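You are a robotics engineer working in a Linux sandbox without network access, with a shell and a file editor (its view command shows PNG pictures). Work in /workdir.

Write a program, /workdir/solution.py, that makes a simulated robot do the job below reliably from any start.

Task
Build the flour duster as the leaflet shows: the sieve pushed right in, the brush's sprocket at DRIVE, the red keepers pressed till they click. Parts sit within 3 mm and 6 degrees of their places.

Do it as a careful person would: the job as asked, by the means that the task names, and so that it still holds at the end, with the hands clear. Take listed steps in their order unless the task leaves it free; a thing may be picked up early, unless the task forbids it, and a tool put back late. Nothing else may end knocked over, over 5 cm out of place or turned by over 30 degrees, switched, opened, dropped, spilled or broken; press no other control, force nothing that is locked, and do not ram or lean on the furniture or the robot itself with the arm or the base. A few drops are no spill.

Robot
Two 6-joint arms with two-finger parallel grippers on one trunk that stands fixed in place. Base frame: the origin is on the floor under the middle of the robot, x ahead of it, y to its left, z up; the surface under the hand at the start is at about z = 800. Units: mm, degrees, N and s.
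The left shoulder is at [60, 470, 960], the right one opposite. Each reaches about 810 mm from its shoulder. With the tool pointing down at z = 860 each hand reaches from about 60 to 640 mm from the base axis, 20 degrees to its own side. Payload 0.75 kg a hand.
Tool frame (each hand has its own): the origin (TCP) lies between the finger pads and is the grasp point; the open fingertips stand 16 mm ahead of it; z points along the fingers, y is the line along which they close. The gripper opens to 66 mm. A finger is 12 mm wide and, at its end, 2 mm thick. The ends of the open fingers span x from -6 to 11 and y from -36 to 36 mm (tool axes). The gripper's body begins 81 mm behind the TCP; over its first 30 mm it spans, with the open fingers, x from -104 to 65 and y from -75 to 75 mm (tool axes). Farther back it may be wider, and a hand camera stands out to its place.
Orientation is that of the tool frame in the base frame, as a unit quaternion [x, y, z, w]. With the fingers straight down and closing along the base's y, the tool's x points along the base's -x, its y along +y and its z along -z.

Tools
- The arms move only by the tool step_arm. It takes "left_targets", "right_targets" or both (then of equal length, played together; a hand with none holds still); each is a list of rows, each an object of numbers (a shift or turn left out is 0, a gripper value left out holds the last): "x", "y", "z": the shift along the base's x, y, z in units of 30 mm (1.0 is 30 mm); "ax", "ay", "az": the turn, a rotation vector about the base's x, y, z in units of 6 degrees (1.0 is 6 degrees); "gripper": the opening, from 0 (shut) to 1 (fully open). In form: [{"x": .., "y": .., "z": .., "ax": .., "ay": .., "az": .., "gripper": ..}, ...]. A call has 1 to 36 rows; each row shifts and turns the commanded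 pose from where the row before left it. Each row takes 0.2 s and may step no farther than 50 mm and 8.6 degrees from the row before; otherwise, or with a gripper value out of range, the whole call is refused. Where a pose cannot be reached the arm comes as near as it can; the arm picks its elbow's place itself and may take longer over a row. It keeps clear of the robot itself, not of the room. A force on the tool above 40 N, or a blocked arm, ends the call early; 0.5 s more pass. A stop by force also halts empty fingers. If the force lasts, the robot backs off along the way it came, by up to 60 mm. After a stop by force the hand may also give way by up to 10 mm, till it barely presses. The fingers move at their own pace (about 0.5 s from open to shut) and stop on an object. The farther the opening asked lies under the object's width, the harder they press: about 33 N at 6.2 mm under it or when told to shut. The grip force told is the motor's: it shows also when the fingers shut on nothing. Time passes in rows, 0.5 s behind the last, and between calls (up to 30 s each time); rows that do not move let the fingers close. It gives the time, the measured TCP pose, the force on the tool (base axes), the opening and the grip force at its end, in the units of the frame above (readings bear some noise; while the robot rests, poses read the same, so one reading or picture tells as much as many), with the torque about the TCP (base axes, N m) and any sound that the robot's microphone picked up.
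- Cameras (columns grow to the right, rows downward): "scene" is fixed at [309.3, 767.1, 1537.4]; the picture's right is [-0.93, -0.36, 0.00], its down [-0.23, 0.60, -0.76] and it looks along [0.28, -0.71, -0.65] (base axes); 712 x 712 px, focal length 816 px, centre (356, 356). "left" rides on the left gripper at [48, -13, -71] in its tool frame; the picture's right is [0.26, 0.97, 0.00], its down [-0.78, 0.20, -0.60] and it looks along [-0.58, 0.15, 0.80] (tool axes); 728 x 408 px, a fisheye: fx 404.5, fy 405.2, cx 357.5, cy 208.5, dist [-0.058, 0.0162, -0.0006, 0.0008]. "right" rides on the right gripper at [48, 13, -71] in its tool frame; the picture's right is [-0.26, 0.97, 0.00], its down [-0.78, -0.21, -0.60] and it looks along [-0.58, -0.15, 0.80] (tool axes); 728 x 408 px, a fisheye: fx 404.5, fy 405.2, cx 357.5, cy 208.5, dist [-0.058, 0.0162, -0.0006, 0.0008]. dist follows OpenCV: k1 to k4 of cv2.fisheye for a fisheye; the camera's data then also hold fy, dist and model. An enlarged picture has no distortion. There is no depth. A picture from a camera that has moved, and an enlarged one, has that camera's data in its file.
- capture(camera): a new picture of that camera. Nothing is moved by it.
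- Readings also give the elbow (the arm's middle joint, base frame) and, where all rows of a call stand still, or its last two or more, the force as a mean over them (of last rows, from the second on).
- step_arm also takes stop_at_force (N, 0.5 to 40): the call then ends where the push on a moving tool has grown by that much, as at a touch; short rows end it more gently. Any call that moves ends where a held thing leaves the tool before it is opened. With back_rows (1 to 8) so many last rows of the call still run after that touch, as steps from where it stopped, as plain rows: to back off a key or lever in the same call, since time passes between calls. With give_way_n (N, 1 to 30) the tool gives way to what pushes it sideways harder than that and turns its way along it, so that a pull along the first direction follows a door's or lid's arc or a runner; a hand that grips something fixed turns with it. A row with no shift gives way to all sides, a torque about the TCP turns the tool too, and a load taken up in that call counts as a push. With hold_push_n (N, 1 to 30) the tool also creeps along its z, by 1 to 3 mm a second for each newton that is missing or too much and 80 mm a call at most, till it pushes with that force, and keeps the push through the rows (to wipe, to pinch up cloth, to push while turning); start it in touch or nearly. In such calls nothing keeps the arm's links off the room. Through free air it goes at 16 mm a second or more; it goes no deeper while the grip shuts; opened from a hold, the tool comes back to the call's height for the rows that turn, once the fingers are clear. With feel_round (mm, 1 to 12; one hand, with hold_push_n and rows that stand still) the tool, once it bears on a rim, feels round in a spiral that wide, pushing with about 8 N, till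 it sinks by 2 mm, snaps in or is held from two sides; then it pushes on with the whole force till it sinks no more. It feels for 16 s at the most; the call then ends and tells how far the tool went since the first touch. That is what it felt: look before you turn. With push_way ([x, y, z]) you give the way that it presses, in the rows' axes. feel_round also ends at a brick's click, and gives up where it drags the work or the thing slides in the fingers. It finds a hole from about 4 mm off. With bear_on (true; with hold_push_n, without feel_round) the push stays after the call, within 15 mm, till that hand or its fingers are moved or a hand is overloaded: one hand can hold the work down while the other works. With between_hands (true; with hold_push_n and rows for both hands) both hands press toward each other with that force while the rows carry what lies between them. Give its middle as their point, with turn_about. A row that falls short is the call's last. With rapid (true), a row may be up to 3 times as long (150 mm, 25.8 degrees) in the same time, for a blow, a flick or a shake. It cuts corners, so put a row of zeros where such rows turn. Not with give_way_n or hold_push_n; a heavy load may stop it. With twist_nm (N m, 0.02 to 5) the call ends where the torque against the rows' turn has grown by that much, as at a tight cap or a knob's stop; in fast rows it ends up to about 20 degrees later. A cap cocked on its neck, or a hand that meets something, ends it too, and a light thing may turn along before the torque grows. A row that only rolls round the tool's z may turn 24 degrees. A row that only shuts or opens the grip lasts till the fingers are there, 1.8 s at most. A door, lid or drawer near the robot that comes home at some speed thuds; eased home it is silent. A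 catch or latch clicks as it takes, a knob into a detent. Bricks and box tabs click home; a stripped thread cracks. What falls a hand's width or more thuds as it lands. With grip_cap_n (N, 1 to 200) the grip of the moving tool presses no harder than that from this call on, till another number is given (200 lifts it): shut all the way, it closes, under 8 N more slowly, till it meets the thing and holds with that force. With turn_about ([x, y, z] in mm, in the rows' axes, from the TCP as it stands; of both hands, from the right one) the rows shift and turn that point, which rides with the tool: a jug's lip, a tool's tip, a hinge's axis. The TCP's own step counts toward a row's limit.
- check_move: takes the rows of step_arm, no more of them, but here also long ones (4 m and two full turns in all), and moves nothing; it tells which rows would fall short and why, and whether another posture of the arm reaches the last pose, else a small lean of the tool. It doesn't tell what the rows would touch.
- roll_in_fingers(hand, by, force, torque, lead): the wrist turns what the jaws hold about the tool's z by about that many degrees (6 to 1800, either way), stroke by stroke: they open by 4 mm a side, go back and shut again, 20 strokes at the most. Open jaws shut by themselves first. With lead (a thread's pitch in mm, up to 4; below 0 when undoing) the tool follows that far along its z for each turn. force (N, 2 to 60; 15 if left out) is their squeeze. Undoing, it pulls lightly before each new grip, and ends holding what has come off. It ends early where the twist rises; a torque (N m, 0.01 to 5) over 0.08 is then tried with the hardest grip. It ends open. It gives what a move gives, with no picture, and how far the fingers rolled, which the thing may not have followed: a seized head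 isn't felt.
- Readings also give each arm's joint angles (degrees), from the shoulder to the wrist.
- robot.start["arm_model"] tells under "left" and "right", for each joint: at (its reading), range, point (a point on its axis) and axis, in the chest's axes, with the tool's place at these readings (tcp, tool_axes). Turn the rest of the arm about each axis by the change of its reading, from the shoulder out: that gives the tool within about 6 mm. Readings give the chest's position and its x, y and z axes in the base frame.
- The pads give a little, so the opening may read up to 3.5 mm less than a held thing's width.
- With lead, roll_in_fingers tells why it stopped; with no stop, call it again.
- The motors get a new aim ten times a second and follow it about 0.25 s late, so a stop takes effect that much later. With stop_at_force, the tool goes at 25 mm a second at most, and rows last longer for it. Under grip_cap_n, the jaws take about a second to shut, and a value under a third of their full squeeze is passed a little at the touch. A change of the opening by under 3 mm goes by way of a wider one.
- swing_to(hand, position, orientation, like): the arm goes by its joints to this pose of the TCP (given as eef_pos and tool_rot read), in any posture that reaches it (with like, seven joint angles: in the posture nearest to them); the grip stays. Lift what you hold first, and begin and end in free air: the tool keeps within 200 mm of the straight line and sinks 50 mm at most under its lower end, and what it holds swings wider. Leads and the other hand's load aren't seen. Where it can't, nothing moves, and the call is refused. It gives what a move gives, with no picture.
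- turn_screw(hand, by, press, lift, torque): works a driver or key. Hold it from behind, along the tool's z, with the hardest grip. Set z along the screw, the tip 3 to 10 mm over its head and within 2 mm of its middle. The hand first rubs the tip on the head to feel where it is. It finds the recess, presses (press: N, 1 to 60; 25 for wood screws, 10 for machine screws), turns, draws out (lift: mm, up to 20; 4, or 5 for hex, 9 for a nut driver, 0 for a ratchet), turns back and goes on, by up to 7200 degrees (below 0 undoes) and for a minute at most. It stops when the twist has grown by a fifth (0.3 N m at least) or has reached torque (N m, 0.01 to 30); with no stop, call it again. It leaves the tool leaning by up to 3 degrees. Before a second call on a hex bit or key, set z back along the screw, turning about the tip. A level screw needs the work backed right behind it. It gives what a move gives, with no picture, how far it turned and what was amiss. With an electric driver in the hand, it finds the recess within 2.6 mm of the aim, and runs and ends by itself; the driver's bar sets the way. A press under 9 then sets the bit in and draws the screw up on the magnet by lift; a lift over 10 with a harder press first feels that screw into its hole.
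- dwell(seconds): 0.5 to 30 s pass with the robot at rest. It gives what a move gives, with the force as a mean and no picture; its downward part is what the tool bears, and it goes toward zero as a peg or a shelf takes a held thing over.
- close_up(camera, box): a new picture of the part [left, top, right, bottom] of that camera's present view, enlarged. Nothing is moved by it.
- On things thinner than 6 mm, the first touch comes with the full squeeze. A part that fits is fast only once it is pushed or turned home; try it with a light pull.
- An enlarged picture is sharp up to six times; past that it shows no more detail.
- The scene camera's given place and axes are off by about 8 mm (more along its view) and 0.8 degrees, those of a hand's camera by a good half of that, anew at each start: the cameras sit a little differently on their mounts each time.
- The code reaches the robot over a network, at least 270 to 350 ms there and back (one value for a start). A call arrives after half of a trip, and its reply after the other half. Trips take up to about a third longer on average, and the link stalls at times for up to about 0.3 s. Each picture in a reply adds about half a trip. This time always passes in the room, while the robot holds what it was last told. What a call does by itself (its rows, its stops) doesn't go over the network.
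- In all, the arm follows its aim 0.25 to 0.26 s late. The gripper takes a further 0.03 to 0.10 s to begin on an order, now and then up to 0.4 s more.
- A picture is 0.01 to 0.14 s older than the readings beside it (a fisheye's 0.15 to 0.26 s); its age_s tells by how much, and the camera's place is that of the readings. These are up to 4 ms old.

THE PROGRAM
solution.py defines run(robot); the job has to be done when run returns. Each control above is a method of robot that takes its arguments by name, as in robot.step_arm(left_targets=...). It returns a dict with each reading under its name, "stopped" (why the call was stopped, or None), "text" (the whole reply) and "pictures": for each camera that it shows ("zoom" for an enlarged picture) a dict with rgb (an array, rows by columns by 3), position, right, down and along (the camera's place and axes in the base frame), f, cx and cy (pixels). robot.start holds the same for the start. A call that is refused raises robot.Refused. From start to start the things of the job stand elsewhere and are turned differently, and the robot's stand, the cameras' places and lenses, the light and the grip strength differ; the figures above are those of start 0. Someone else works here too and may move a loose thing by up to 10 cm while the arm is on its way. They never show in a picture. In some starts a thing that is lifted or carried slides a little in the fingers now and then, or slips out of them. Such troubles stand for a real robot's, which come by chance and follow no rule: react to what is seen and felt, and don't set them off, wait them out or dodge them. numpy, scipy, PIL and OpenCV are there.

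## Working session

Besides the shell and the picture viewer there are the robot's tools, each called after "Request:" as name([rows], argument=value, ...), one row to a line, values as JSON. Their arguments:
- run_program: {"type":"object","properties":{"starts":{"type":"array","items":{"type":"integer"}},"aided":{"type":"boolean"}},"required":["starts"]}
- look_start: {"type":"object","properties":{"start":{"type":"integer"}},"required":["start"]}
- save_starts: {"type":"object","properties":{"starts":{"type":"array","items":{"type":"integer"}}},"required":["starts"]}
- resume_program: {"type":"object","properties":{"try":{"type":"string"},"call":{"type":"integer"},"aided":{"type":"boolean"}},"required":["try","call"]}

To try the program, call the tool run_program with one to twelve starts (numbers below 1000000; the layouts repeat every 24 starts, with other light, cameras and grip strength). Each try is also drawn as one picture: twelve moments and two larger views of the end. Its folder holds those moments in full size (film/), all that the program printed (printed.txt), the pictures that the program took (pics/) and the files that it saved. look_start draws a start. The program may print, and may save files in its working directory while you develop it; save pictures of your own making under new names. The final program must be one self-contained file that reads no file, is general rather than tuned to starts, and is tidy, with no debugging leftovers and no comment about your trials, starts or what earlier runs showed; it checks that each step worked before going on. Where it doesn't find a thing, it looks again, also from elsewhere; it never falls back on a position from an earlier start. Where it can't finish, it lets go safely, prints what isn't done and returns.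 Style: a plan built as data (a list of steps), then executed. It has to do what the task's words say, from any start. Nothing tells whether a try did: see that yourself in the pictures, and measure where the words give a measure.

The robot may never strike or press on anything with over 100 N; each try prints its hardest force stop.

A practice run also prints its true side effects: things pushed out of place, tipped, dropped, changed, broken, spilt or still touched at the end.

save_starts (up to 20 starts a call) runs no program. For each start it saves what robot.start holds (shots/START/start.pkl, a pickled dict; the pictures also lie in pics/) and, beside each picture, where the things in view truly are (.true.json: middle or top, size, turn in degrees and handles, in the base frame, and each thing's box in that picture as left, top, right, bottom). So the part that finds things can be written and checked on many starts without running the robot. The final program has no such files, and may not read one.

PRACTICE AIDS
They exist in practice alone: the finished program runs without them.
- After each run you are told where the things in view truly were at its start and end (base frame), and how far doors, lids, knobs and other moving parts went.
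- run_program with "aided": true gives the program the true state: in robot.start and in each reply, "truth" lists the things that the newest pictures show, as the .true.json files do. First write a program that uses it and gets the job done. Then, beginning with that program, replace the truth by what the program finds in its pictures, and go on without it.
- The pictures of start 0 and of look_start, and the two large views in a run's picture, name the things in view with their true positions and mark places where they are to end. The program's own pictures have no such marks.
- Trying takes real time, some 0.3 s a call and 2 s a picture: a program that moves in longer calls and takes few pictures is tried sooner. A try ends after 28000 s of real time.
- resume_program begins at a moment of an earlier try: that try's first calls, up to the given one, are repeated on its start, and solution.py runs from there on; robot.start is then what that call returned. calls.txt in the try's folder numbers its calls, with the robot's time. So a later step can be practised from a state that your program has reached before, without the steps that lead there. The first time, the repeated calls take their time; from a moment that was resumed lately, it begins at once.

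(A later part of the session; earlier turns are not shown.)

```bash
cd /workdir; grep -v "== step\|  ray" runs/054_start208/trace.txt | awk -F'[][ ]' '$2>=105 && $2<=205' | cut -c1-190 | head -120; ls runs/054_start208
```

```text
[106 246s]   reach 2 [ 0.1  0.7 -0.9] (1.3, 2)
[107 248s]   took w 14.1
[108 249s] insert bearing q [-41.  46.  58.  -2.  69.  16.]
[109 252s] FORCED DROP bearing 7 10 (504.8 142.5 88.5 y45.3 t0.3)
[110 253s] SOUND thud
[112 256s] PRINT seat the bearing opposite DRIVE: forced drop
[116 261s] spot trough left 1.92 (411.1 36.9 -0.8 y-145.5 t0.2) err [-1.8  3.8 -0.8] y1 tilt 0 0.9s
[119 265s] spot bearing scene 1.79 (558.8 150.1 25.6 y142.0 t179.8) err [-4.2  8.   7.5] y0 tilt 180 1.7s
[121 273s] spot bearing left 2.01 (583.4 216.3 1.3 y25.2 t0.2) err [-1.6  3.3  1.4] y0 tilt 0 2.0s
[121 273s] take bearing left w15 pad [0.  0.  9.3] tilt 15 q [-22.  47.  63. -12.  59.  48.]
[123 279s] refine bearing edges 0.61 rating 1.85 (582.8 215.1 1.5 y25.4 t0.2) moved 1.3 0.3 err [-2.2  2.2  1.6] y0 tilt 0
[127 285s]   reach 3 [-0.  -0.5 -2. ] (2,)
[128 287s]   push lag [-0.9 -0.8 -4.4] F [-9.7, 3.9, 1.8] w 31.6
[129 288s]   reach 1 [ 0.8 -0.6  0.7] (1.3, 2)
[130 289s]   took w 14.2
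[131 291s] insert bearing q [-40.  40.  69.  -4.  56.  17.]
[133 294s] trough by left 0.43 moved [1.  1.2 0.9 0.1 0.2 0.1] (411.3 35.8 0.7 y-145.4 t0.2) err [-1.8  2.7  0.7] y1 tilt 0
[133 294s] hold bearing True 0.59 w14.2 moved [-0.2 -0.6 -0.7 -0.1  0.2 -0.2] err [-1.4  2.6  1.7] y0 tilt 1
[133 294s]   fused err [-1.4  2.6  1.7] y0 tilt 1 trough err [-1.8  2.7  0.7] y1 tilt 0
[144 318s]   home_in True 11 [-0.2  0.4  5.8] [-0.2 -0.   0. ]
[145 319s]   push lag [-0.2  0.1 -3.8] F [3.3, -2.8, 5.0] w 14.2
[146 322s]   push lag [-0.2  0.1 -4.4] F [1.2, -2.1, 9.3] w 14.2
[150 327s] trough by left 0.53 moved [-0.2  0.3 -0.3 -0.1 -0.2 -0.1] (411.4 35.7 0.8 y-145.5 t0.1) err [-1.6  2.7  0.8] y0 tilt 0
[150 327s] INSPECT bearing left 0.56 [ 0.4 -0.2 -0.3 -1.   0.   0.3] err [-1.7  2.2  0.8] y-0 tilt 0
[150 327s]   MISFIT [-0.3  0.6] [ 0.4 -0.2 -0.3 -1.   0.   0.3]
[152 332s] spot bearing left 1.95 (561.1 146.2 19.4 y142.1 t179.9) err [-1.9  4.2  1.3] y0 tilt 180 2.1s
[152 332s] move_aside 5.3s
[152 332s] FREE UP bearing
[154 343s] spot trough left 1.94 (411.2 37.2 -0.6 y-145.4 t0.1) err [-1.8  4.1 -0.6] y1 tilt 0 0.9s
[154 343s] stroke 8 of 8 to (451.0 -42.6 0.0 y-145.4 t0.0) goal (451.0 -42.6 0.0 y-145.4 t0.0)
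[154 343s] take trough right w62 pad [40.  0. 79.] tilt 23 q [ 60.  36.  73. -12.  52.  31.]
[157 352s] refine trough edges 0.53 rating 1.82 (410.9 37.1 -0.3 y-145.9 t0.2) moved 0.5 0.5 err [-2.1  4.2 -0.3] y0 tilt 0
[159 356s]   home_in True 2 [-0.1 -0.7 -0.7] [-0.  -0.1 -0.2]
[160 358s]   push lag [1.  1.2 1.2] F [-5.4, -8.3, 0.5] w 65.9
[162 360s]   reach 2 [ 0.1 -0.3 -0.5] (1.3, 2)
[163 362s]   took w 61.8
[164 365s]   push lag [ 21.4 -19.2   0.5] F [0.3, 11.6, -0.1] w 61.8
[165 366s]   push lag [-4.3  6.   0.2] F [2.9, 10.6, -1.3] w 61.8
[166 368s]   push lag [-4.5  6.   0.3] F [-3.1, 1.6, -0.7] w 61.8
[171 374s] spot trough right 1.74 (455.8 -48.9 0.0 y-145.3 t0.3) err [-1.5  4.   0. ] y-0 tilt 0 1.1s
[174 381s] spot bearing left 1.87 (561.0 146.1 19.9 y142.6 t179.5) err [-2.   4.2  1.8] y1 tilt 180 2.0s
[174 381s] move_aside 5.0s
[174 381s] PRINT seat the bearing at DRIVE: there is no way to put the bearing aside
[179 397s] spot trough right 1.75 (455.9 -49.1 -0.0 y-145.3 t0.3) err [-1.4  3.8 -0. ] y-0 tilt 0 1.0s
[182 406s] spot bearing left 1.90 (561.0 146.0 19.8 y142.5 t179.6) err [-2.   4.1  1.7] y0 tilt 180 2.2s
[182 406s] move_aside 3.0s
[182 406s] FREE UP bearing
[185 418s] spot trough right 1.76 (455.8 -49.0 0.1 y-145.3 t0.3) err [-1.5  4.   0.1] y-0 tilt 0 1.0s
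[185 418s] stroke 6 of 6 to (455.6 -109.0 0.0 y-145.3 t0.0) goal (455.6 -109.0 0.0 y-145.3 t0.0)
[185 418s] take trough right w62 pad [40.  0. 79.] tilt 8 q [48. 36. 69. -2. 67. 14.]
[187 422s] refine trough edges 0.50 rating 1.72 (456.0 -48.8 0.1 y-145.4 t0.4) moved 0.5 0.4 err [-1.1  4.5  0.1] y-0 tilt 0
[188 425s]   home_in True 1 [-1.6  0.7 -1.5] [ 0.2  0.2 -0.3]
[189 426s]   push lag [0.4 0.1 2.3] F [-0.8, 0.0, 2.4] w 66.0
[190 428s]   took w 61.9
[191 430s]   push lag [ 12.5 -15.2   1.9] F [8.3, 15.4, -5.3] w 61.9
[192 432s]   push lag [1.1 0.9 1.9] F [5.4, 12.9, -7.5] w 61.9
[197 438s] spot trough right 1.75 (454.9 -109.9 0.1 y-145.1 t0.3) err [-1.4  4.1  0.1] y-0 tilt 0 0.9s
[200 446s] spot bearing left 1.91 (561.0 146.0 19.3 y142.4 t179.7) err [-2.   4.1  1.2] y0 tilt 180 2.2s
[200 446s] move_aside 3.8s
[200 446s] PRINT seat the bearing at DRIVE: there is no way to put the bearing aside
[205 460s] spot trough right 1.80 (455.1 -110.1 0.4 y-145.1 t0.3) err [-1.2  3.8  0.4] y-0 tilt 0 0.7s
calls.txt
ck_0.pkl
ck_1.pkl
ck_2.pkl
ck_3.pkl
ck_4.pkl
ck_5.pkl
ck_6.pkl
ck_7.pkl
film
film.png
fits
moves.pkl
pics
printed.txt
solution.py
src
trace.txt
```

```bash
cd /workdir; cat src/e_world.py
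```

```text
from d_arm import *
# ---------------------------------------------------------------- what is where, and how the hands get there

SURE = 1.3


class Thing:
    """A part on the table. seat is its pose in the trough once it is fitted."""

    def __init__(self, name, part):
        self.name, self.part, self.pose, self.seat, self.latched = name, part, None, None, False
        self.misses, self.rested, self.refuted, self.footing, self.strayed = collections.Counter(), [], [], 0.0, False

    def cost(self, grip):
        """How unwelcome a grip is, the more so where its like has missed before."""
        return grip.cost + 6 * self.misses[grip.width]

    def near(self, T, distance, angle):
        return any(np.less(gap(self.pose @ twin, T), (distance, angle)).all() for twin in self.part.twins)

    def way_up(self, picture, T):
        """The same pose, but a keeper's foot at the end that this picture and the earlier ones speak for."""
        if self.part is not KEEPER:
            return T
        same = self.pose is not None and norm(apply(T, KEEPER.solid.middle) - self.middle) < 30
        votes = chamfers(picture, T) - chamfers(picture, T @ KEEPER_OVER)
        votes += self.footing * T[:3, 2] @ self.pose[:3, 2] if same else 0
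        self.footing = min(abs(votes), 1.2)
        return T if votes > -0.1 else T @ KEEPER_OVER

    @property
    def tumbling(self):
        """Whether it is a long part that may have come to lie any way."""
        return self.strayed and bool(self.part.tumbled)

    @property
    def middle(self):
        return apply(self.pose, self.part.solid.middle)

    @property
    def solid(self):
        return self.part.solid, self.pose


def around(place, radius):
    return place + radius * np.vstack([np.eye(3), -np.eye(3), unit(box(-1, 1, -1, 1, -1, 1))])


def best_three(found):
    return [T for _, T in sorted(found, key=first, reverse=True)[:3]]


class World:
    def __init__(self, robot):
        self.link = Link(robot)
        self.scene = SceneCamera(self.link)
        self.arms = self.left, self.right = Arm(self.link, 'left', 1), Arm(self.link, 'right', -1)
        self.trough = Thing('trough', TROUGH)
        self.things = [self.trough] + [Thing(name, part) for name, part in (
            ('lid', LID), ('sieve', SIEVE), ('brush', BRUSH), ('keeper', KEEPER), ('keeper', KEEPER),
            ('bearing', BEARING), ('bearing', BEARING))]
        self.boards, self.fence, self.fingertips, self.front, self.room = [], [], {}, None, None

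    # ---- room to move

    def other(self, arm):
        return self.right if arm is self.left else self.left

    def loose(self, *but):
        """The things that are known and in no hand."""
        return [thing for thing in self.things if thing.pose is not None and thing not in but
                and all(arm.load is not thing for arm in self.arms)]

    def obstacles(self, *but):
        return [thing.solid for thing in self.loose(*but)] + [(BOARD, T) for T in self.boards]

    def inset(self, points):
        """How far points lie in from the table's near edge."""
        return (points[..., :2] - self.room[:2, 3]) @ self.room[:2, 0] + 10

    def free_at(self, points, solids):
        """How far points lie from these solids, seen from above."""
        def cells(places):
            return np.clip((places[..., :2] + 1000) / 4, 0, 499).astype(np.int32)

        free = np.ones((500, 500), np.uint8)
        for solid, T in solids:
            for piece in solid.pieces:
                cv2.fillConvexPoly(free, cv2.convexHull(cells(apply(T, piece))), 0)
        at = cells(points)
        return 4 * cv2.distanceTransform(free, cv2.DIST_L2, 5)[at[..., 1], at[..., 0]]

    def put(self, thing, T):
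        """Notes where a thing is; what is fitted goes with the trough."""
        thing.pose = T
        if thing is self.trough:
            self.front = -T[:3, 1]
            for fitted in self.things:
                if fitted.seat is not None:
                    fitted.pose = T @ fitted.seat

    def sweep(self, arm, start, goal, opening, detour):
        """Tool poses on the way to a goal by the joints, swung in by a detour and out as far as it takes to pass
        the other arm."""
        begin, end, other = arm.backward(start, 0), arm.backward(goal), self.other(arm)
        distance, angle = gap(start, goal)
        ranked = []
        for swing in (0, 8, 16, 26, 38):
            rows = int(max(distance / 33, angle / 7, np.abs(end - begin).max() / 8) + abs(swing - detour) / 2) + 1
            course = np.linspace(begin, end, 2 * rows + 1)
            bulge = np.minimum(4 * (0.5 - np.abs(np.linspace(-0.5, 0.5, len(course)))), 1)
            course[:, 0] += arm.sign * (swing - detour) * bulge
            poses = [arm.forward(q) for q in course]
            nearby = other.bulk(other.tcp) + self.fence * (swing > detour)
            crowding = np.mean([22 - max(clearance(arm.bulk(T, opening), nearby, 22), 0) for T in poses])
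            ranked.append((crowding + swing / 100, poses))
            if crowding == 0 or distance < 60 and angle < 20:
                break
        return min(ranked, key=first)[1]

    def crowds_fence(self, solids):
        """By how much a hand comes too near the stores. Its load may droop in the fingers."""
        drooped = [(solid, shift(z=-0.4 * solid.radius) @ T) for solid, T in solids[3:]]
        return 18 - max(clearance(slimmed(solids) + drooped, self.fence, 18), -2)

    def crossings(self, arm, start, goal, opening):
        """Ways across that pass over the parts, the plainest and lowest first, as (cost, poses)."""
        corners = corners_of(arm.solids(np.eye(4), opening))
        obstacles = [thing.solid for thing in self.loose()] + [(BOARD_WITH_RESTS, T) for T in self.boards]
        for detour in (0, 8, 16, 26):
            sweep = self.sweep(arm, start, goal, opening, detour)
            for height in (18, 45, 62, 85, 110, 135, 170)[gap(start, goal)[0] > 60:]:
                lifts = [max(TABLE + height - apply(T, corners)[:, 2].min(), 0) for T in sweep]
                path = [arm.forward(arm.backward(shift(z=up) @ T, 21 + min(up / 6, 13))) for up, T in zip(lifts, sweep)]
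                if height == 170 or all(clearance(arm.solids(T, opening), obstacles, 12) >= 12 for T in path):
                    yield height / 40 + detour / 6, path

    def route(self, arm, start, goal, opening):
        """The easiest way to a pose that keeps clear of everything: up, across and down."""
        ranked = []
        for cost, path in self.crossings(arm, start, goal, opening):
            tight = [self.crowds_fence(arm.solids(T, opening)) for T in path]
            ranked.append((cost + max(tight) + 3 * np.mean(tight), path))
            if max(tight) <= 0:
                break
        path = min(ranked, key=first)[1]
        rise = straight([start, path[0]], 25) + [path[0]] if gap(start, path[0])[0] > 3 else []
        fall = [path[-1]] + straight([path[-1], goal], 20) if gap(path[-1], goal)[0] > 3 else []
        return rise + path[2::2] + fall

    def gets_past(self, arm, goal):
        """Whether a free hand gets to a pose, and home from there, past the other arm with its load."""
        other = self.other(arm)
        busy = other.bulk(other.tcp)
        least = min(clearance(arm.bulk(arm.tcp, WIDE), busy) - 3, 12)
        return not other.load or all(clearance(arm.bulk(T, WIDE), busy) >= least
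                                     for ends in ((arm.tcp, goal), (goal, arm.home)) for T in self.route(arm, *ends, WIDE))

    def travel(self, arm, goal, opening=None, beside_other=False):
        if not beside_other:
            self.park(self.other(arm))
        arm.follow(self.route(arm, arm.tcp, goal, max(opening or 0, arm.width)), opening)

    def park(self, arm):
        if gap(arm.tcp, arm.home)[0] > 40 and not arm.load:
            self.travel(arm, arm.home, beside_other=True)

    def stand_clear(self):
        for arm in self.arms:
            self.park(arm)

    def viewpoints(self, thing, arms, place=None, distance=None, turn_by=50):
        """Tool poses from which a hand's camera sees the thing, the nearest and easiest first, as (arm, pose)."""
        place = thing.middle if place is None else place
        distance = distance or 150 + 1.05 * thing.part.solid.radius
        ranked = []
        for arm, farther in itertools.product(arms, (0, 90, 180)):
            lens = arm.fix @ arm.lens.camera
            target = lens[:3, 3] + (distance + farther) * unit(lens[:3, 2] - 0.22 * lens[:3, 1])
            azimuths = heading(place - arm.shoulder) + np.arange(-turn_by, turn_by + 1, 25)
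            rotations = [aimed(*angles) for angles in itertools.product(azimuths, (-10, 5, 20, 35), (-45, 0, 45))]
            poses = np.array([pose(R, place - R @ target) for R in rotations])
            costs = arm.strain(poses) + np.linalg.norm(poses[:, :3, 3] - arm.tcp[:3, 3], axis=1) / 300 + farther / 9
            costs += np.abs(poses[:, 2, :3] @ unit(target - lens[:3, 3]) + 0.77) * 6
            ranked += [(cost, arm, T) for cost, T in zip(costs, poses) if cost < np.inf and T[0, 3] > 200]
        hiders = [other.solid for other in self.loose(thing) if thing.seat is None or other is not self.trough]
        for _, arm, T in sorted(ranked, key=first):
            eye, other = apply(T, arm.lens.camera[:3, 3]), self.other(arm)
            busy = other.bulk(other.tcp if other.load else other.home)
            hidden = any(solid.hides(apply(inverse(S), [place]), apply(inverse(S), eye), 6)[0]
                         for solid, S in (busy[2:3] if thing is self.trough else hiders))
            if (not hidden and corners_of(arm.solids(T))[:, 2].min() > TABLE + 35
                    and clearance(arm.solids(T, WIDE), self.obstacles() + self.fence, 25) >= 25
                    and clearance(arm.bulk(T, WIDE), busy, 35) >= 35):
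                yield arm, T

    # ---- seeing

    def picture(self, camera, points, *of):
        """A picture of some things, in which the hands and the other things count as hiding them."""
        picture = camera.zoom(points)
        picture.hiders = [thing.solid for thing in self.loose(*of)
                          if angle_between(thing.middle - camera.eye, points.mean(0) - camera.eye) < 50]
        for arm in self.arms:
            if arm is camera or gap(arm.tcp, arm.home)[0] > 40:
                picture.hiders += [entry for entry in arm.solids()[:3 if arm.load in of else 4] if entry[0] is not PALM]
            if arm is camera and arm.load not in of:
                for solid, T in arm.solids()[:2]:
                    picture.cover(solid.pieces[:1], T)
        return picture

    def spot(self, thing, camera, guess, span):
        """Looks for a thing within span of a guessed pose. Gives the rating and the pose."""
        solid = thing.part.solid
        picture = self.picture(camera, around(apply(guess, solid.middle), solid.radius * 0.9 + span), thing)
        score, T = recognise(thing.part, picture, guess, span)
        if thing.part in SMALL:
            score *= ramp(share_shown(thing.part.solid, picture, T), 0.3, 0.9)
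        return score, thing.way_up(picture, thing.part.tidy(T))

    def grounded(self, thing, T, eye):
        """A pose seen from afar, slid along the view till the part rests on the table or on a board.
        A long part that has strayed may also have come to lie on something higher."""
        ray = T[:3, 3] - eye
        on_board = any(np.abs(apply(inverse(board), T[:3, 3])[:2]).max() < 131 for board in self.boards)
        above = apply(T, thing.part.solid.corners)[:, 2].min() - TABLE - 8 * on_board
        poses = [shift(*ray * (height - above) / ray[2]) @ T for height in range(0, 95, 5)]
        if thing.tumbling:
            others = [other.solid for other in self.loose(thing)]
            if above > 25 and clearance([(thing.part.solid, T)], others, 30) < 30:
                return T
            return next((S for S in poses if clearance([(thing.part.solid, S)], others) > -1), T)
        return poses[0]

    def overviews(self):
        """The scene camera, then the hand cameras from above the table."""
        self.stand_clear()
        yield self.scene
        for y, x, tilt in ((200, 330, 0), (-200, 330, 0), (-380, 400, 5), (400, 400, 5), (60, 300, -20), (380, 270, -25),
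                           (-300, 270, -25), (130, 480, 10), (-130, 480, 10)):
            arm = self.left if y > 0 else self.right
            if not arm.load:
                self.travel(arm, pose(aimed(0, tilt), (x, y, 1050)))
                yield arm

    def leads(self, thing, picture):
        """Poses in which a picture may show the thing, the likeliest first."""
        part = thing.part
        if part is TROUGH:
            places = [np.array([x, y, TABLE + 46.0]) for x in (420, 540, 660) for y in (-120, 0, 120)]
            found = [search(part, picture, place, 70, part.rotations[:30])[0] for place in places
                     if picture.shows(picture.project(place))]
        else:
            taken, places = [picture.project(other.middle) for other in self.loose() if other.part is part], []
            for place in blobs(part, picture, [other.solid for other in self.loose()]) + blobs(part, picture):
                if all(norm(picture.project(place) - at) > 18 * picture.scale(place) for at in taken):
                    places.append(place)
                    taken.append(picture.project(place))
            found = [search(part, picture, place, 50 if part.tumbled else 10, part.rotations[::2])[0] for place in places]
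        yield from best_three(found)
        if thing.tumbling:
            places = [picture.on_plane(picture.project(place), TABLE + up) for place in places[:3] for up in (20, 55, 95)]
            yield from best_three(search(part, picture, place, 50, part.tumbled)[0] for place in places)

    def seek(self, thing, camera, picture):
        """Follows a picture's leads till one is convincing, and notes the best if that will do."""
        best = (SURE, None)
        for guess in self.leads(thing, picture):
            score, T = self.spot(thing, camera, guess, 0.25 * thing.part.solid.radius + 8)
            T = self.stood(T, camera.eye) if thing is self.trough else self.grounded(thing, T, camera.eye)
            if all(norm(T[:3, 3] - other.pose[:3, 3]) > 20 for other in self.loose() if other.part is thing.part):
                score -= 0.15 * sum(np.less(gap(T, wrong), (30, 15)).all() for wrong in thing.refuted)
                best = max(best, (score, T), key=first)
            if best[0] > SURE + 0.3 * thing.tumbling:
                break
        if best[1] is not None:
            self.put(thing, best[1])

    def survey(self, things):
        """Finds those of these things whose place is not known."""
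        cameras = self.overviews()
        while missing := [thing for thing in things if thing.pose is None]:
            camera = next(cameras, None)
            if camera is None:
                missing[0].refuted = []
                raise Setback('the %s is nowhere to be seen' % missing[0].name)
            picture = camera.whole()
            for thing in missing:
                self.seek(thing, camera, picture)

    def examine(self, thing):
        """Takes a close look at a thing with a hand's camera; if it is gone, it is sought anew. Gives the arm."""
        for _ in range(3):
            self.survey([thing])
            tried = []
            for arm, T in self.viewpoints(thing, [arm for arm in self.arms if not arm.load]):
                if all(gap(T, earlier)[1] > 35 for earlier in tried) and self.gets_past(arm, T):
                    tried.append(T)
                    self.travel(arm, T, WIDE)
                    score, found = self.spot(thing, arm, thing.pose, 30)
                    if score > SURE or score > 0.9 and thing.near(found, 12, 5):
                        self.put(thing, self.stood(found, arm.eye) if thing is self.trough else found)
                        thing.refuted = []
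                        return arm
                    if len(tried) == 2 or score < 0.9:
                        break
            thing.refuted.append(thing.pose)
            thing.pose, thing.strayed = None, True
        raise Setback('the %s cannot be made out' % thing.name)

    def stood(self, T, eye):
        """The trough's pose level on the table, its front on the side where it is known to be."""
        ray = apply(T, TROUGH.solid.middle) - eye
        middle = eye + ray * (TABLE + TROUGH.solid.middle[2] - eye[2]) / ray[2]
        T = flat(middle[0], middle[1], TABLE, heading(T[:, 0]))
        return T @ HALF_TURN if self.front is not None and T[:3, 1] @ self.front > 0 else T

    # ---- calibration

    def align_camera(self, arm):
        """Measures where a hand's camera sits, from its open fingers seen against the wall."""
        for tilt in (62, 75, 50):
            self.travel(arm, pose(aimed(0, tilt), (380, 200 * arm.sign, 1080)), WIDE, beside_other=True)
            picture = arm.zoom(apply(arm.tcp, FINGER_EDGES.points))
            T, _ = best_of(free_fit(FINGER_EDGES, picture, arm.tcp @ shift(*offset), (5, 6, 0.1, 0.1))
                           for offset in [(0, 0, 0), *box(-9, 9, -9, 9, -9, 9)])
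            T, score = free_fit(FINGER_EDGES, picture, pose(arm.tcp[:3, :3], T[:3, 3]), (3, 3, 0.3, 0.3))
            if score > 0.5:
                arm.fix = inverse(T) @ arm.tcp @ arm.fix
                self.fingertips[arm.name] = apply(inverse(arm.fix), PAD)
                return
        raise Setback('the %s fingers cannot be made out' % arm.name)

    def measure_arms(self):
        """Looks at the trough from many sides to learn how far joints and cameras are off.
        A view that disagrees with the others is left out. The views vote on which end is which."""
        self.survey([self.trough])
        sightings, votes = [], []

        def note(camera, span):
            score, T = self.spot(self.trough, camera, self.trough.pose, span)
            if score > 1.15:
                votes.append(gap(T, self.trough.pose)[1] < 90)
                seen = inverse(camera.carrier @ camera.fix) @ (T if votes[-1] else T @ HALF_TURN)
                sightings.append((camera, camera.joints, seen))
                if self.calibrate(sightings) > 2:
                    sightings[:] = min(itertools.combinations(sightings, len(sightings) - 1), key=self.calibrate)
                    self.calibrate(sightings)
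            return sum(source is camera for source, _, _ in sightings)

        note(self.scene, 30)
        for arm in self.arms:
            easy = (T for _, T in self.viewpoints(self.trough, [arm], turn_by=75) if arm.strain(T) < 5)
            views = list(itertools.islice(easy, 36))
            if not views:
                raise Setback('the %s hand finds no place to look from' % arm.name)
            joints, taken, good = arm.backward(np.array(views)) * (2, 1, 1, 1, 1, 0.5), [0], 0
            while good < 4 and len(taken) < 9:
                self.travel(arm, views[taken[-1]])
                good = note(arm, 40 if good else 70)
                taken.append(np.linalg.norm(joints[:, None] - joints[taken], axis=2).min(1).argmax())
            if good < 4 or self.calibrate(sightings) > 2:
                self.trough.pose = None
                raise Setback('the views of the trough disagree')
        if np.mean(votes) < 0.5:
            self.put(self.trough, self.trough.pose @ HALF_TURN)

    def calibrate(self, sightings):
        """Chooses the joint offsets, the cameras' fixes and the trough's pose that explain the
        sightings best. Gives the misfit that is left, in standard errors."""
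        cameras, start = [*self.arms, self.scene], self.trough.pose
        doubts = np.r_[np.tile([1.5, 0.4, 0.4, 3, 1.5, 2.5], 2), np.tile([5, 5, 5, 0.25, 0.25, 0.25], 2),
                       10, 10, 18, 0.8, 0.8, 0.8, 200, 200, 30]

        def misfits(values):
            values = values * doubts
            self.left.offsets, self.right.offsets = values[:6], values[6:12]
            for camera, fix in zip(cameras, values[12:30].reshape(3, 6)):
                camera.fix = nudge(np.eye(4), fix)
            self.put(self.trough, start @ flat(*values[30:32], 0, values[32]))
            rows = []
            for camera, joints, seen in sightings:
                carrier = camera.carrier if joints is None else camera.forward(joints + camera.offsets)
                expected = inverse(carrier @ camera.fix) @ self.trough.pose
                ray = apply(seen, TROUGH.solid.middle) - camera.lens.camera[:3, 3]
                miss = apply(expected, TROUGH.solid.middle) - apply(seen, TROUGH.solid.middle)
                depth = miss @ unit(ray)
                rows.append(np.r_[(miss - depth * unit(ray)) / (0.001 * norm(ray)), depth / (0.004 * norm(ray)),
                                  rotvec(inverse(seen) @ expected) / 0.25])
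            rows += [(apply(arm.fix, self.fingertips[arm.name]) - PAD) / 0.15 for arm in self.arms]
            return np.concatenate(rows)

        def all_misfits(values):
            return np.r_[misfits(values), values]

        values = least_squares(all_misfits, np.zeros(33), max_nfev=6).x
        values = least_squares(all_misfits, values, loss='soft_l1', f_scale=1.5, max_nfev=10).x
        return float(np.sqrt(np.mean(misfits(values) ** 2)))

    def find_parts(self):
        """Finds the boards, all parts and the table's corner, by which the stores on the table go."""
        self.stand_clear()
        self.room = table_in(self.scene.whole())
        for y in (-320, -390):
            if self.room is None:
                self.travel(self.right, pose(aimed(0, -25), (270, y, 1050)))
                self.room = table_in(self.right.whole())
        for camera in self.overviews():
            seen = boards_in(camera.whole())
            self.boards += [T for T in seen if all(gap(T, known)[0] > 150 for known in self.boards)]
            if len(self.boards) > 1:
                break
        else:
            raise Setback('the boards are nowhere to be seen')
        if self.room is None:
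            self.room = shift(*max(self.boards, key=lambda T: T[1, 3])[:3, 3] - LEFT_BOARD)
        self.fence = [(STORES, self.room)]
        self.survey(self.things)
```

```bash
cd /workdir; cat src/b_models.py; ls runs/054_start208/fits | sed -n 30,60p
```

```text
from a_geometry import *
# ---------------------------------------------------------------- the hand and the parts

Grip = collections.namedtuple('Grip', 'pose width opening cost')
PAD, TIP = np.array([2.2, 0, 11]), np.array([2.2, 0, 16])
WIDE = 66.0

WEDGE = np.vstack([box(-2.83, 7.2, 0, 1.53, 16, 16), box(-20.1, 16.06, 4.99, 22.94, -30, -30)])[::2]
KNUCKLE = np.vstack([WEDGE[4:], box(-31, 25, 6, 26, -76, -53)])
FINGERS = [Solid([WEDGE * (1, side, 1), KNUCKLE * (1, side, 1)], step=3) for side in (1, -1)]
PALM = Solid([box(-104, 65, -75, 75, -200, -81), box(-35, 35, -75, 75, -81, -76), box(32, 60, -32, 32, -81, -68)], step=12)
SLIM_PALM = Solid([box(-36, 36, -75, 75, -110, -30), box(-104, 0, -28, 28, -160, -85), box(0, 65, -30, 30, -105, -68),
                   rod(-240, -110, 36, 8)[:, ::-1]], step=12)
FOREARM = Solid([box(-50, 50, -50, 50, -300, 50)], step=15)
FINGER_EDGES = Solid(mirrored([WEDGE + (0, WIDE / 2, 0)], Y), step=1).only(lambda points: points[:, 2] > -24)
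BOARD = Solid([box(-131, 131, -131, 131, 0, 8)], step=8)
ROOMY_BOARD = Solid([box(-137, 137, -137, 137, 0, 8)], step=8)
BOARD_WITH_RESTS = Solid([box(-131, 131, -131, 131, 0, 36)], step=8)
LEFT_BOARD = (390, 857, 0)
STORES = Solid([box(377, 690, 1113, 1357, 0, 243), box(250, 377, 1097, 1197, 0, 70)], step=30)


def hand_at(T, opening):
    return [(FINGERS[0], T @ shift(y=opening / 2)), (FINGERS[1], T @ shift(y=-opening / 2)), (PALM, T)]


def slimmed(solids):
    """The same solids with the hand's body as it is, not with the room round it."""
    return [(SLIM_PALM if solid is PALM else solid, T) for solid, T in solids]


def grips(places, closing, width, tilts, cost=0.0, down=-Z, spare=16):
    """Tool poses in a part's frame: the pads at a place, tilted about the line along which they close."""
    found = []
    for place, y, tilt in itertools.product(places, (closing, -closing), tilts):
        z = rot(closing * tilt) @ down
        R = np.array([np.cross(y, z), y, z]).T
        found.append(Grip(pose(R, place - R @ PAD), width, min(width + spare, WIDE), cost))
    return found


def turns(rests, step, upto=360):
    return [rot(Z * yaw) @ R for R in rests for yaw in np.arange(0, upto, step)]


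def leanings(rolls):
    """The rotations in which a long part may come to lie on or against other things."""
    return turns([rot(Y * pitch) @ rot(X * roll) for pitch in (0, -18, 18, -36, 36) for roll in rolls], 10)


class Part:
    """A kind of part: its shape and look, how it can lie and how it can be gripped."""

    def __init__(self, pieces, colours, area, rotations, grips, step=2.0, twins=(), lookalikes=(), rests=(), round_=False,
                 tumbled=()):
        self.solid = Solid(pieces, colours, step)
        self.colour = next((c for c in self.solid.colours if c), None)
        self.coloured = {colour: [p for p, c in zip(pieces, self.solid.colours) if c == colour]
                         for colour in self.solid.colours if colour}
        self.area, self.rotations, self.tumbled, self.grips, self.round = area, rotations, tumbled, grips, round_
        self.twins = [np.eye(4), *twins]
        self.lookalikes = [pose(R, self.solid.middle - R @ self.solid.middle) for R in lookalikes]
        self.rests = [np.eye(3), *rests]

    def tidy(self, T):
        """The same pose without the roll that a round part does not show."""
        if not self.round:
            return T
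        side = unit(np.cross(Z, T[:3, 0]))
        return pose(np.array([T[:3, 0], side, np.cross(T[:3, 0], side)]).T, T[:3, 3])


def slider(top):
    """The flanges and core that bearings and keepers share, chamfered at the foot."""
    flange = prism(1, -16, 16, [(7.6, 0), (5.7, 0), (4.4, 1.3), (4.4, top), (7.6, top)])
    core = prism(0, -4.4, 4.4, [(side * y, z) for side in (1, -1) for y, z in ((10.3, 0), (11.6, 1.3), (11.6, top))])
    return mirrored([flange], X) + [core]


UPRIGHT, HALF_TURN = np.eye(3), turn(Z, 180)
LYING = [rot(Y * 90), rot(X * 90)]
ANY_WAY = (turns([UPRIGHT, rot(X * 180)] + [rot(axis * 20) for axis in (X, -X, Y, -Y)], 15, 180) + turns(LYING, 15))
ALL_ROUND = np.arange(-180, 180, 7.5)
ASLANT = [tilt for tilt in ALL_ROUND if 29 < abs(tilt) % 180 < 151]
FROM_ABOVE = np.arange(-52.5, 53, 7.5)

TROUGH = Part(
    mirrored([box(90, 98, 12, 31, 42.3, 88)], X, Y)
    + mirrored([box(88, 120, -60, 60, 5, 10), box(90, 98, -31, 31, 10, 42.3), box(85, 90, -28, 28, 27.4, 29.8),
                box(85, 90, -28, 28, 33.2, 34.8), prism(2, 24.7, 36.2, [(90, -31), (98, -31), (98, -52), (94, -52)])], X)
    + [box(-90, 90, 28, 31, 22.7, 88), box(-90, 90, -31, -28, 37, 88),
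       prism(0, -90, 90, [(-28, 27), (-28, 29.8), (-37, 29.8), (-52.5, 26.3), (-52, 23.5)])],
    None, 0, turns([UPRIGHT], 6),
    grips([(x, 0, 79) for x in (-40, 0, 40)], Y, 62, FROM_ABOVE)
    + grips([(x, y, 79) for x in (-35, 0, 35) for y in (-29.5, 29.5)], Y, 3, FROM_ABOVE, 2, spare=20)
    + grips([(x, y, 79) for x in (-66, 66) for y in (-29.5, 29.5)], Y, 3, FROM_ABOVE, 3, spare=20)
    + grips([(x, y, 79) for x in (-94, 94) for y in (-20, 20)], X, 8, FROM_ABOVE, 4),
    lookalikes=[rot(Z * 180)])

SIEVE = Part(
    [prism(2, 0.5, 3.2, [(side * x, y) for side in (1, -1) for x, y in ((89, -7.3), (89, 47.5), (86, 51.3))]),
     box(-85.8, 85.8, -10.3, -7.3, 0.5, 11.9), box(-15.8, 15.8, -51.2, -10.3, 1.1, 12.6)],
    [None, None, 'blue'], 1600, turns([UPRIGHT], 7.5),
    grips([(0, y, 9) for y in (-38, -28)], X, 32, FROM_ABOVE)
    + grips([(x, -8.8, 12) for x in (-72, -45, 45, 72)], Y, 3, FROM_ABOVE, 8, spare=14)
    + grips([(0, -35, 5.5)], X, 32, np.arange(60, 301, 7.5), 10),
    rests=[rot(X * angle) for angle in (-50, -70)], tumbled=leanings(range(0, 360, 20)))

BEARING = Part(
    slider(10) + mirrored([box(4.4, 7.6, 6.46, 16, 10, 18.2)], X, Y)
    + mirrored([prism(0, -4.4, 4.4, [(4.33, 10), (11.6, 10), (11.6, 18.2), (6.33, 18.2), (4.33, 15.5)])], Y),
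    'white', 550, ANY_WAY,
    grips([(0, 0, 7.5)], X, 15.2, ALL_ROUND) + grips([(0, 0, 9.3)], X, 15.2, ALL_ROUND, 1)
    + grips([(0, 0, 9.3)], Y, 32, ASLANT, 2) + grips([(-7, 0, 9.3), (7, 0, 9.3)], Y, 32, ASLANT, 7)
    + grips([(0, 0, 15)], X, 15.2, FROM_ABOVE, 7) + grips([(0, 0, 15)], Y, 32, FROM_ABOVE, 7)
    + grips([(0, -10, 9.1), (0, 10, 9.1)], Z, 18.2, ALL_ROUND, 6, X),
    1.0, [HALF_TURN], [rot(X * 180), rot(Y * 180)], LYING)

KEEPER = Part(
    slider(27), 'red', 900, ANY_WAY,
    grips([(0, 0, 22.5)], X, 15.2, FROM_ABOVE) + grips([(0, 0, 13.5)], X, 15.2, ALL_ROUND, 1)
    + grips([(0, 0, 13.5)], Y, 32, ASLANT, 2) + grips([(-7, 0, 13.5), (7, 0, 13.5)], Y, 32, ASLANT, 7)
    + grips([(0, 0, 19)], Y, 32, FROM_ABOVE, 7) + grips([(0, 0, 13.5)], Z, 27, ALL_ROUND, 4, X),
    1.0, [HALF_TURN], [rot(X * 180), rot(X * 90), rot(X * -90)], LYING)

KEEPER_OVER = KEEPER.lookalikes[0]

BRUSH = Part(
    [rod(-70, 70, 20.6), rod(-84.1, 84.1, 7), rod(-106.8, 116.2, 4), rod(107.5, 111, 17)],
    ['tan', None, None, 'gold'], 5700, turns([UPRIGHT], 7.5),
    [grip for roll in (0, -20, 20, -40, 40)
     for grip in grips([(0, 0, 0)], rot(X * roll) @ Y, 41.2, FROM_ABOVE, abs(roll) / 10, rot(X * roll) @ -Z, 20)],
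    lookalikes=[rot(Z * 180)], round_=True, tumbled=leanings([0]))

SPROCKET_GRIPS = grips([(109.3, 0, 1)], Y, 34, FROM_ABOVE, spare=14) + grips([(113, 0, 1)], Y, 34, FROM_ABOVE, 4, spare=14)
PERCHES = [shift(x, 0, z) @ turn(Y, pitch) for x, z, pitch in ((8, 4, -2), (14, 4, -2), (-5, 4, 2), (-9, 12, -3))]

LID = Part(
    [box(-99, 99, -32, 32, 8, 11), bevelled(1.5, -27, 27, -6.8, 6.8, 10, 32),
     np.vstack([box(-85.6, 85.6, -27.4, 27.4, 2.4, 8), box(-83.2, 83.2, -25, 25, 0, 0)[::2]])],
    'blue', 10000, turns([UPRIGHT], 7.5, 180),
    grips([(0, 0, 19.5)], Y, 13.6, FROM_ABOVE, spare=20) + grips([(x, 0, 20) for x in (-16, 16)], Y, 13.6, FROM_ABOVE, 2)
    + grips([(0, 0, 19.5)], X, 54, FROM_ABOVE, 2) + grips([(0, 0, 22)], X, 54, FROM_ABOVE, 4)
    + [grip for side in (1, -1) for grip in grips([(0, 19 * side, 5.5)], Z, 11, FROM_ABOVE, 8, -side * Y)],
    twins=[HALF_TURN], rests=[rot(X * angle) for angle in (-65, -50, -35, 35, 50, 65)], tumbled=leanings(range(0, 181, 20)))

SMALL, LAID = (BEARING, KEEPER), (BRUSH, LID)
035_spot_keeper.pkl
036_spot_bearing.jpg
036_spot_bearing.pkl
037_spot_bearing.jpg
037_spot_bearing.pkl
038_spot_bearing.jpg
038_spot_bearing.pkl
039_spot_bearing.jpg
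039_spot_bearing.pkl
042_spot_bearing.jpg
042_spot_bearing.pkl
044_spot_bearing.jpg
044_spot_bearing.pkl
046_refine_bearing.jpg
046_refine_bearing.pkl
053_hold_bearing.jpg
053_hold_bearing.pkl
059_cling0_bearing.jpg
059_cling0_bearing.pkl
061_refine_trough.jpg
061_refine_trough.pkl
077_spot_trough.jpg
077_spot_trough.pkl
079_spot_sieve.jpg
079_spot_sieve.pkl
081_refine_sieve.jpg
081_refine_sieve.pkl
088_hold_sieve.jpg
088_hold_sieve.pkl
088_lineup.jpg
088_lineup.pkl
```

```bash
cd /workdir; cat dev/off.py; cat dev/stub.sh; cat dev/build.py; sed -n 1,251p src/d_arm.py
```

```text
"""offline: load a checkpoint with the current src"""
import os,sys,tempfile
d=tempfile.mkdtemp();os.chdir(d);sys.path.insert(0,'/workdir/dev')
from hooks import *
import hooks
def ck(run,i):
    S.robot=None;job,_=Un(open('/workdir/runs/%s/ck_%d.pkl'%(run,i),'rb')).load()
    for t in job.things: t.__dict__.setdefault('rested',[]);t.__dict__.setdefault('refuted',[]);t.__dict__.setdefault('footing',0.0);t.__dict__.setdefault('strayed',False)
    for a in job.arms: a.__dict__.setdefault('balked',[])
    return job
def ckr(run,i):
    job=ck(run,i)
    if int(run[:3])<29:
        st=pickle.load(open('/workdir/shots/%d/start.pkl'%(int(run.split('start')[1])%24),'rb'));job.room=table_in(job.scene.develop(st['pictures']['scene']))
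    job.fence=[(STORES,job.room)]
    for arm in job.arms: arm.home=pose(aimed(0,0),(150,260*arm.sign,1060))
    job.waiting=[]
    for t in job.things: t.misses=collections.Counter()
    job.reserved=[(OUTLINE,job.trough.pose),(FOREGROUND,job.trough.pose)]
    return job
#!/bin/bash
# usage: stub.sh 'args to hooks.main'
cat > /workdir/solution.py <<EOT
import sys
sys.path.insert(0,'/workdir/dev')
import hooks
def run(robot): hooks.main(robot,$1)
EOT
import re,sys
parts=[]
for n in ('a_geometry','b_models','c_vision','d_arm','e_world','f_skills','g_main'):
    s=open('/workdir/src/%s.py'%n).read()
    s=re.sub(r'^from [a-g]_\w+ import \*\n','',s,flags=re.M)
    parts.append(s.strip('\n'))
head=open('/workdir/src/head.txt').read()
out=head+'\n\n\n'.join(parts)+'\n'
open(sys.argv[1] if len(sys.argv)>1 else '/workdir/solution.py','w').write(out)
compile(out,'solution','exec');print(len(out.split('\n')),'lines; longest',max(map(len,out.split('\n'))))
from c_vision import *
# ---------------------------------------------------------------- cameras and arms

UPPER, FORE, WRIST = np.array([59.55, 0, 300]), 300.0, 199.7
LOWEST, HIGHEST = np.array([-150, -95, 33, -110, 14, -168]), np.array([150, 66, 160, 110, 121, 168])
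PLAY = np.array([0.14, 0.7, 0.36, 0.13, 0.17, 0.13])
SIDESTEP = np.array([0.5, 0, 0, -0.6, 0, 0.6])
STAND_FRONT, STAND_TOP = 220, 835


class Setback(Exception):
    """Something went otherwise than planned."""


TROUBLES = (Setback, ArithmeticError, LookupError, TypeError, ValueError)


class Link:
    """The robot's controls. It notes the sounds of keepers that click in or pop out."""

    def __init__(self, robot):
        self.robot, self.start, self.heard = robot, robot.start, []

    def call(self, control, **arguments):
        try:
            reply = getattr(self.robot, control)(**arguments)
        except self.robot.Refused as refusal:
            raise Setback('%s was refused: %s' % (control, refusal)) from None
        self.heard += re.findall('snap|click|pop', str(reply.get('heard', '')))
        return reply


def aimed(azimuth, tilt, roll=0.0):
    """The rotation of a tool that points down, tilted towards an azimuth."""
    return rot(Z * azimuth) @ rot(Y * (180 - tilt)) @ rot(Z * roll)


def hand_corners(T, axis, opening=16):
    """One coordinate of the corners of a hand at T."""
    return T[..., axis, :3] @ corners_of(hand_at(np.eye(4), opening)).T + T[..., axis, 3:]


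def sunk(T, opening=16):
    """How far a hand at T must rise to stand clear of the table."""
    return np.maximum(TABLE + 0.6 - hand_corners(T, 2, opening).min(-1), 0)


def camera_pose(data):
    axes = np.array([data['right'], data['down'], data['along']]).T
    return pose(Rotation.from_matrix(axes).as_matrix(), data['position'])


class Camera:
    """A camera on its carrier. fix is how far it sits from where it is said to be."""

    def __init__(self, link, name):
        self.link, self.name, self.fix = link, name, np.eye(4)
        data = link.start['pictures'][name]
        self.lens = Picture(data, inverse(self.reading) @ camera_pose(data))

    @property
    def eye(self):
        return apply(self.carrier @ self.fix, self.lens.camera[:3, 3])

    def develop(self, data):
        return Picture(data, self.carrier @ self.fix @ inverse(self.reading) @ camera_pose(data))

    def whole(self):
        return self.develop(self.link.call('capture', camera=self.name)['pictures'][self.name])

    def zoom(self, points):
        """A picture that shows these points as large as it can."""
        size = self.lens.size
        pixels = np.clip(self.lens.project(apply(inverse(self.carrier @ self.fix), points)), 0, size)
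        half = np.minimum(max(np.ptp(pixels, axis=0).max() / 2, 60), size / 2)
        if half[0] > 260:
            return self.whole()
        middle = np.clip((pixels.min(0) + pixels.max(0)) / 2, half, size - half)
        frame = [int(v) for v in (*(middle - half), *(middle + half))]
        return self.develop(self.link.call('close_up', camera=self.name, box=frame)['pictures']['zoom'])


class SceneCamera(Camera):
    def __init__(self, link):
        self.carrier = self.reading = camera_pose(link.start['pictures']['scene'])
        self.joints = None
        super().__init__(link, 'scene')


class Arm(Camera):
    """An arm with its hand and camera. offsets is how far its joints stand from their readings,
    play how far their aims lead them against friction, and push how much farther to press."""

    def __init__(self, link, name, sign):
        self.name, self.sign = name, sign
        self.shoulder = np.array(link.start['chest position']) + (60, 470 * sign, 0)
        self.offsets, self.play, self.push = np.zeros((3, 6))
        self.home = pose(aimed(0, 0), (150, 260 * sign, 1060))
        self.load, self.hold, self.gripped, self.setbacks, self.balked = None, None, 0.0, 0, []
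        self.read(link.start)
        super().__init__(link, name)

    def read(self, reply):
        self.reading = pose(Rotation.from_quat(reply[self.name + '_tool_rot']).as_matrix(), reply[self.name + '_eef_pos'])
        self.joints = self.backward(self.reading, 0)
        self.width, self.force = reply[self.name + '_width'], np.array(reply[self.name + '_contact_force'])
        self.reply = reply

    @property
    def tcp(self):
        return self.forward(self.joints + self.offsets)

    carrier = tcp

    @property
    def emptied(self):
        return self.width < min(1.5, self.gripped / 2)

    def solids(self, T=None, opening=None):
        """The hand and what it holds, with the tool at T."""
        T = self.tcp if T is None else T
        load = [(self.load.part.solid, T @ self.hold)] if self.load else []
        return hand_at(T, self.width if opening is None else opening) + load

    def bulk(self, T, opening=None):
        """The hand, what it holds and the forearm, with the tool at T."""
        q = self.backward(T)
        forearm = pose(rot(Z * q[0]) @ rot(Y * (q[1] + q[2])), apply(T, -Z * WRIST))
        return self.solids(T, opening) + [(FOREARM, forearm)]

    def forward(self, q):
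        upper = rot(Z * q[0]) @ rot(Y * q[1])
        fore = upper @ rot(Y * q[2])
        R = fore @ rot(Z * q[3]) @ rot(Y * q[4]) @ rot(Z * q[5])
        return pose(R, self.shoulder + upper @ UPPER + fore[:, 2] * FORE + R[:, 2] * WRIST)

    def backward(self, T, least_bend=21):
        """The joint angles for poses; one that is out of reach is drawn in till the elbow is a little bent."""
        x, y, z = T[..., :3, 0], T[..., :3, 1], T[..., :3, 2]
        wrist = T[..., :3, 3] - z * WRIST - self.shoulder
        upper, crook, height = norm(UPPER), np.arctan2(UPPER[0], UPPER[2]), wrist[..., 2]
        farthest = upper ** 2 + FORE ** 2 + 2 * upper * FORE * np.cos(np.radians(least_bend))
        out = np.minimum(np.hypot(wrist[..., 0], wrist[..., 1]), np.sqrt(np.maximum(farthest - height ** 2, 1)))
        bend = np.arccos(np.clip((out ** 2 + height ** 2 - upper ** 2 - FORE ** 2) / (2 * upper * FORE), -1, 1))
        swing = np.arctan2(wrist[..., 1], wrist[..., 0])
        pitch = np.arctan2(out, height) - np.arctan2(FORE * np.sin(bend), upper + FORE * np.cos(bend)) + bend
        c, s, cp, sp = np.cos(swing), np.sin(swing), np.cos(pitch), np.sin(pitch)

        def in_forearm(v):
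            ahead = v[..., 0] * c + v[..., 1] * s
            return ahead * cp - v[..., 2] * sp, v[..., 1] * c - v[..., 0] * s, ahead * sp + v[..., 2] * cp

        zx, zy, zz = in_forearm(z)
        hand = [np.arctan2(zy, zx), np.arccos(np.clip(zz, -1, 1)), np.arctan2(in_forearm(y)[2], -in_forearm(x)[2])]
        return np.degrees(np.stack([swing, pitch - bend - crook, bend + crook, *hand], -1))

    def strain(self, T):
        """How awkward tool poses are, the more so at the robot's stand and where the arm has balked;
        infinite beyond a joint's range or with the hand in the table."""
        q = self.backward(T, 0) - self.offsets
        tilt = np.degrees(np.arccos(np.clip(-T[..., 2, 2], -1, 1)))
        cost = sum((np.maximum(beyond, 0) / scale) ** 2 for beyond, scale in (
            (75 - q[..., 2], 22), (46 - q[..., 2], 5), (q[..., 2] - 135, 15), (np.abs(q[..., 3]), 60),
            (np.abs(q[..., 4] - 68) - 38, 10), (np.abs(q[..., 5]), 130), (tilt, 45)))
        cost += 25 * ((hand_corners(T, 0) < STAND_FRONT) & (hand_corners(T, 2) < STAND_TOP)).any(-1)
        cost += sum(8 * (np.abs(q - joints).max(-1) < 10) for joints in self.balked)
        return np.where(((q > LOWEST) & (q < HIGHEST)).all(-1) & (sunk(T) < 0.1), cost, np.inf)

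    def send(self, rows, **options):
        for start in range(0, len(rows), 36):
            self.read(self.link.call('step_arm', **{self.name + '_targets': rows[start:start + 36]}, **options))
            trouble = self.reply['stopped'] or next((self.reply[key] for key in self.reply if 'out of reach' in key), None)
            if trouble:
                self.play, self.push = np.zeros((2, 6))
                if not self.reply['stopped']:
                    self.balked.append(self.joints)
                raise Setback('the %s arm did not get there: %s' % (self.name, trouble))

    def follow(self, path, opening=None, pressing=False, learning=None, play=0.0):
        """Goes through tool poses, a row each, with the aim led ahead of each moving joint by its play.
        While it is pressing, what each move falls short by is added to the push; else the next move makes
        up for a share of it, which is learning if that is given. A stretched arm goes slowly."""
        course = np.vstack([self.joints, self.backward(np.array(path)) - self.offsets])
        aim, rows = self.forward(self.joints + self.play + self.push), []
        self.push = self.push * pressing
        for before, target in zip(course, course[1:]):
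            play = np.clip(play + 8 * (target - before), -PLAY, PLAY)
            last, aim = aim, self.forward(target + play + self.push)
            step = np.r_[(aim[:3, 3] - last[:3, 3]) / 30, rotvec(aim @ inverse(last)) / 6]
            haste = np.abs(target - before)[:3].max() * 7 / np.clip(min(before[2], target[2]) - 18, 8, 82)
            count = int(max(norm(step[:3]) / 1.6, norm(step[3:]) / 1.4, haste)) + 1
            rows += [dict(zip(('x', 'y', 'z', 'ax', 'ay', 'az'), map(float, step / count))) for _ in range(count)]
        if opening is not None and abs(opening - self.width) > 3:
            rows[0]['gripper'] = opening / WIDE
        self.send(rows + [{'x': 0.0}])
        lead = play + course[-1] - self.joints
        self.play = np.clip(lead, -PLAY, PLAY)
        if pressing:
            self.push += lead - self.play
        else:
            driven = (course[-1] - course[-3:][0]) * np.sign(play) > 0.4
            self.play += (learning or 0.7 * driven) * (play - self.play)

    def go(self, *poses, pace=12.0, **options):
        """Goes straight from pose to pose, pace millimetres a row."""
        self.follow(straight([self.tcp, *poses], pace), **options)

    def miss(self, T):
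        """What the fingertips have yet to go to reach T."""
        return apply(T, TIP) - apply(self.tcp, TIP)

    def reach(self, T, near, tries=3):
        """Corrects till the fingertips are near T or bear on something; along the fingers twice as much will do."""
        for _ in range(tries):
            bearing = -T[:3, 2] @ self.force > 16 and self.miss(T) @ T[:3, 2] > 0
            if not bearing and (norm(self.miss(T) @ T[:3, :3] * (1, 1, 0.5)) > near or gap(self.tcp, T)[1] > 1.5):
                self.go(T)

    def home_in(self, T, way, axes, slack):
        """Comes in to T again and again from one side, so that friction acts alike and the miss is taken out,
        till that is within slack along these axes. Gives whether it got there."""
        side = self.forward(self.backward(shift(*-9 * way) @ T) + SIDESTEP)
        for count in range(14):
            path = straight([self.tcp, side], 12) + [side, blend(side, T, 0.5), T]
            self.follow(path, learning=0.25 + 0.6 / (1 + count))
            if (np.abs(self.miss(T) @ axes) < np.array(slack) * (1 + 0.06 * count)).all():
                return True
        return False

    def feel_in(self, way):
        """Feels round with what is held till it sinks in."""
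        self.relax()
        with contextlib.suppress(Setback):
            self.send([{'x': 0.0}] * 2, hold_push_n=8, feel_round=4, push_way=list(map(float, way)))
        self.play = np.zeros(6)

    def relax(self, keep=False):
        """Takes back what the aim leads by, or all of it but the play."""
        self.follow([self.tcp], play=self.play * keep)

    def jaws(self, opening):
        self.send([{'gripper': min(opening / WIDE, 1.0)}])


def straight(poses, pace):
    path = []
    for A, B in zip(poses, poses[1:]):
        distance, angle = gap(A, B)
        count = int(max(distance, 5 * angle) / pace) + 1
        path += [blend(A, B, (k + 1) / count) for k in range(count)]
    return path
```

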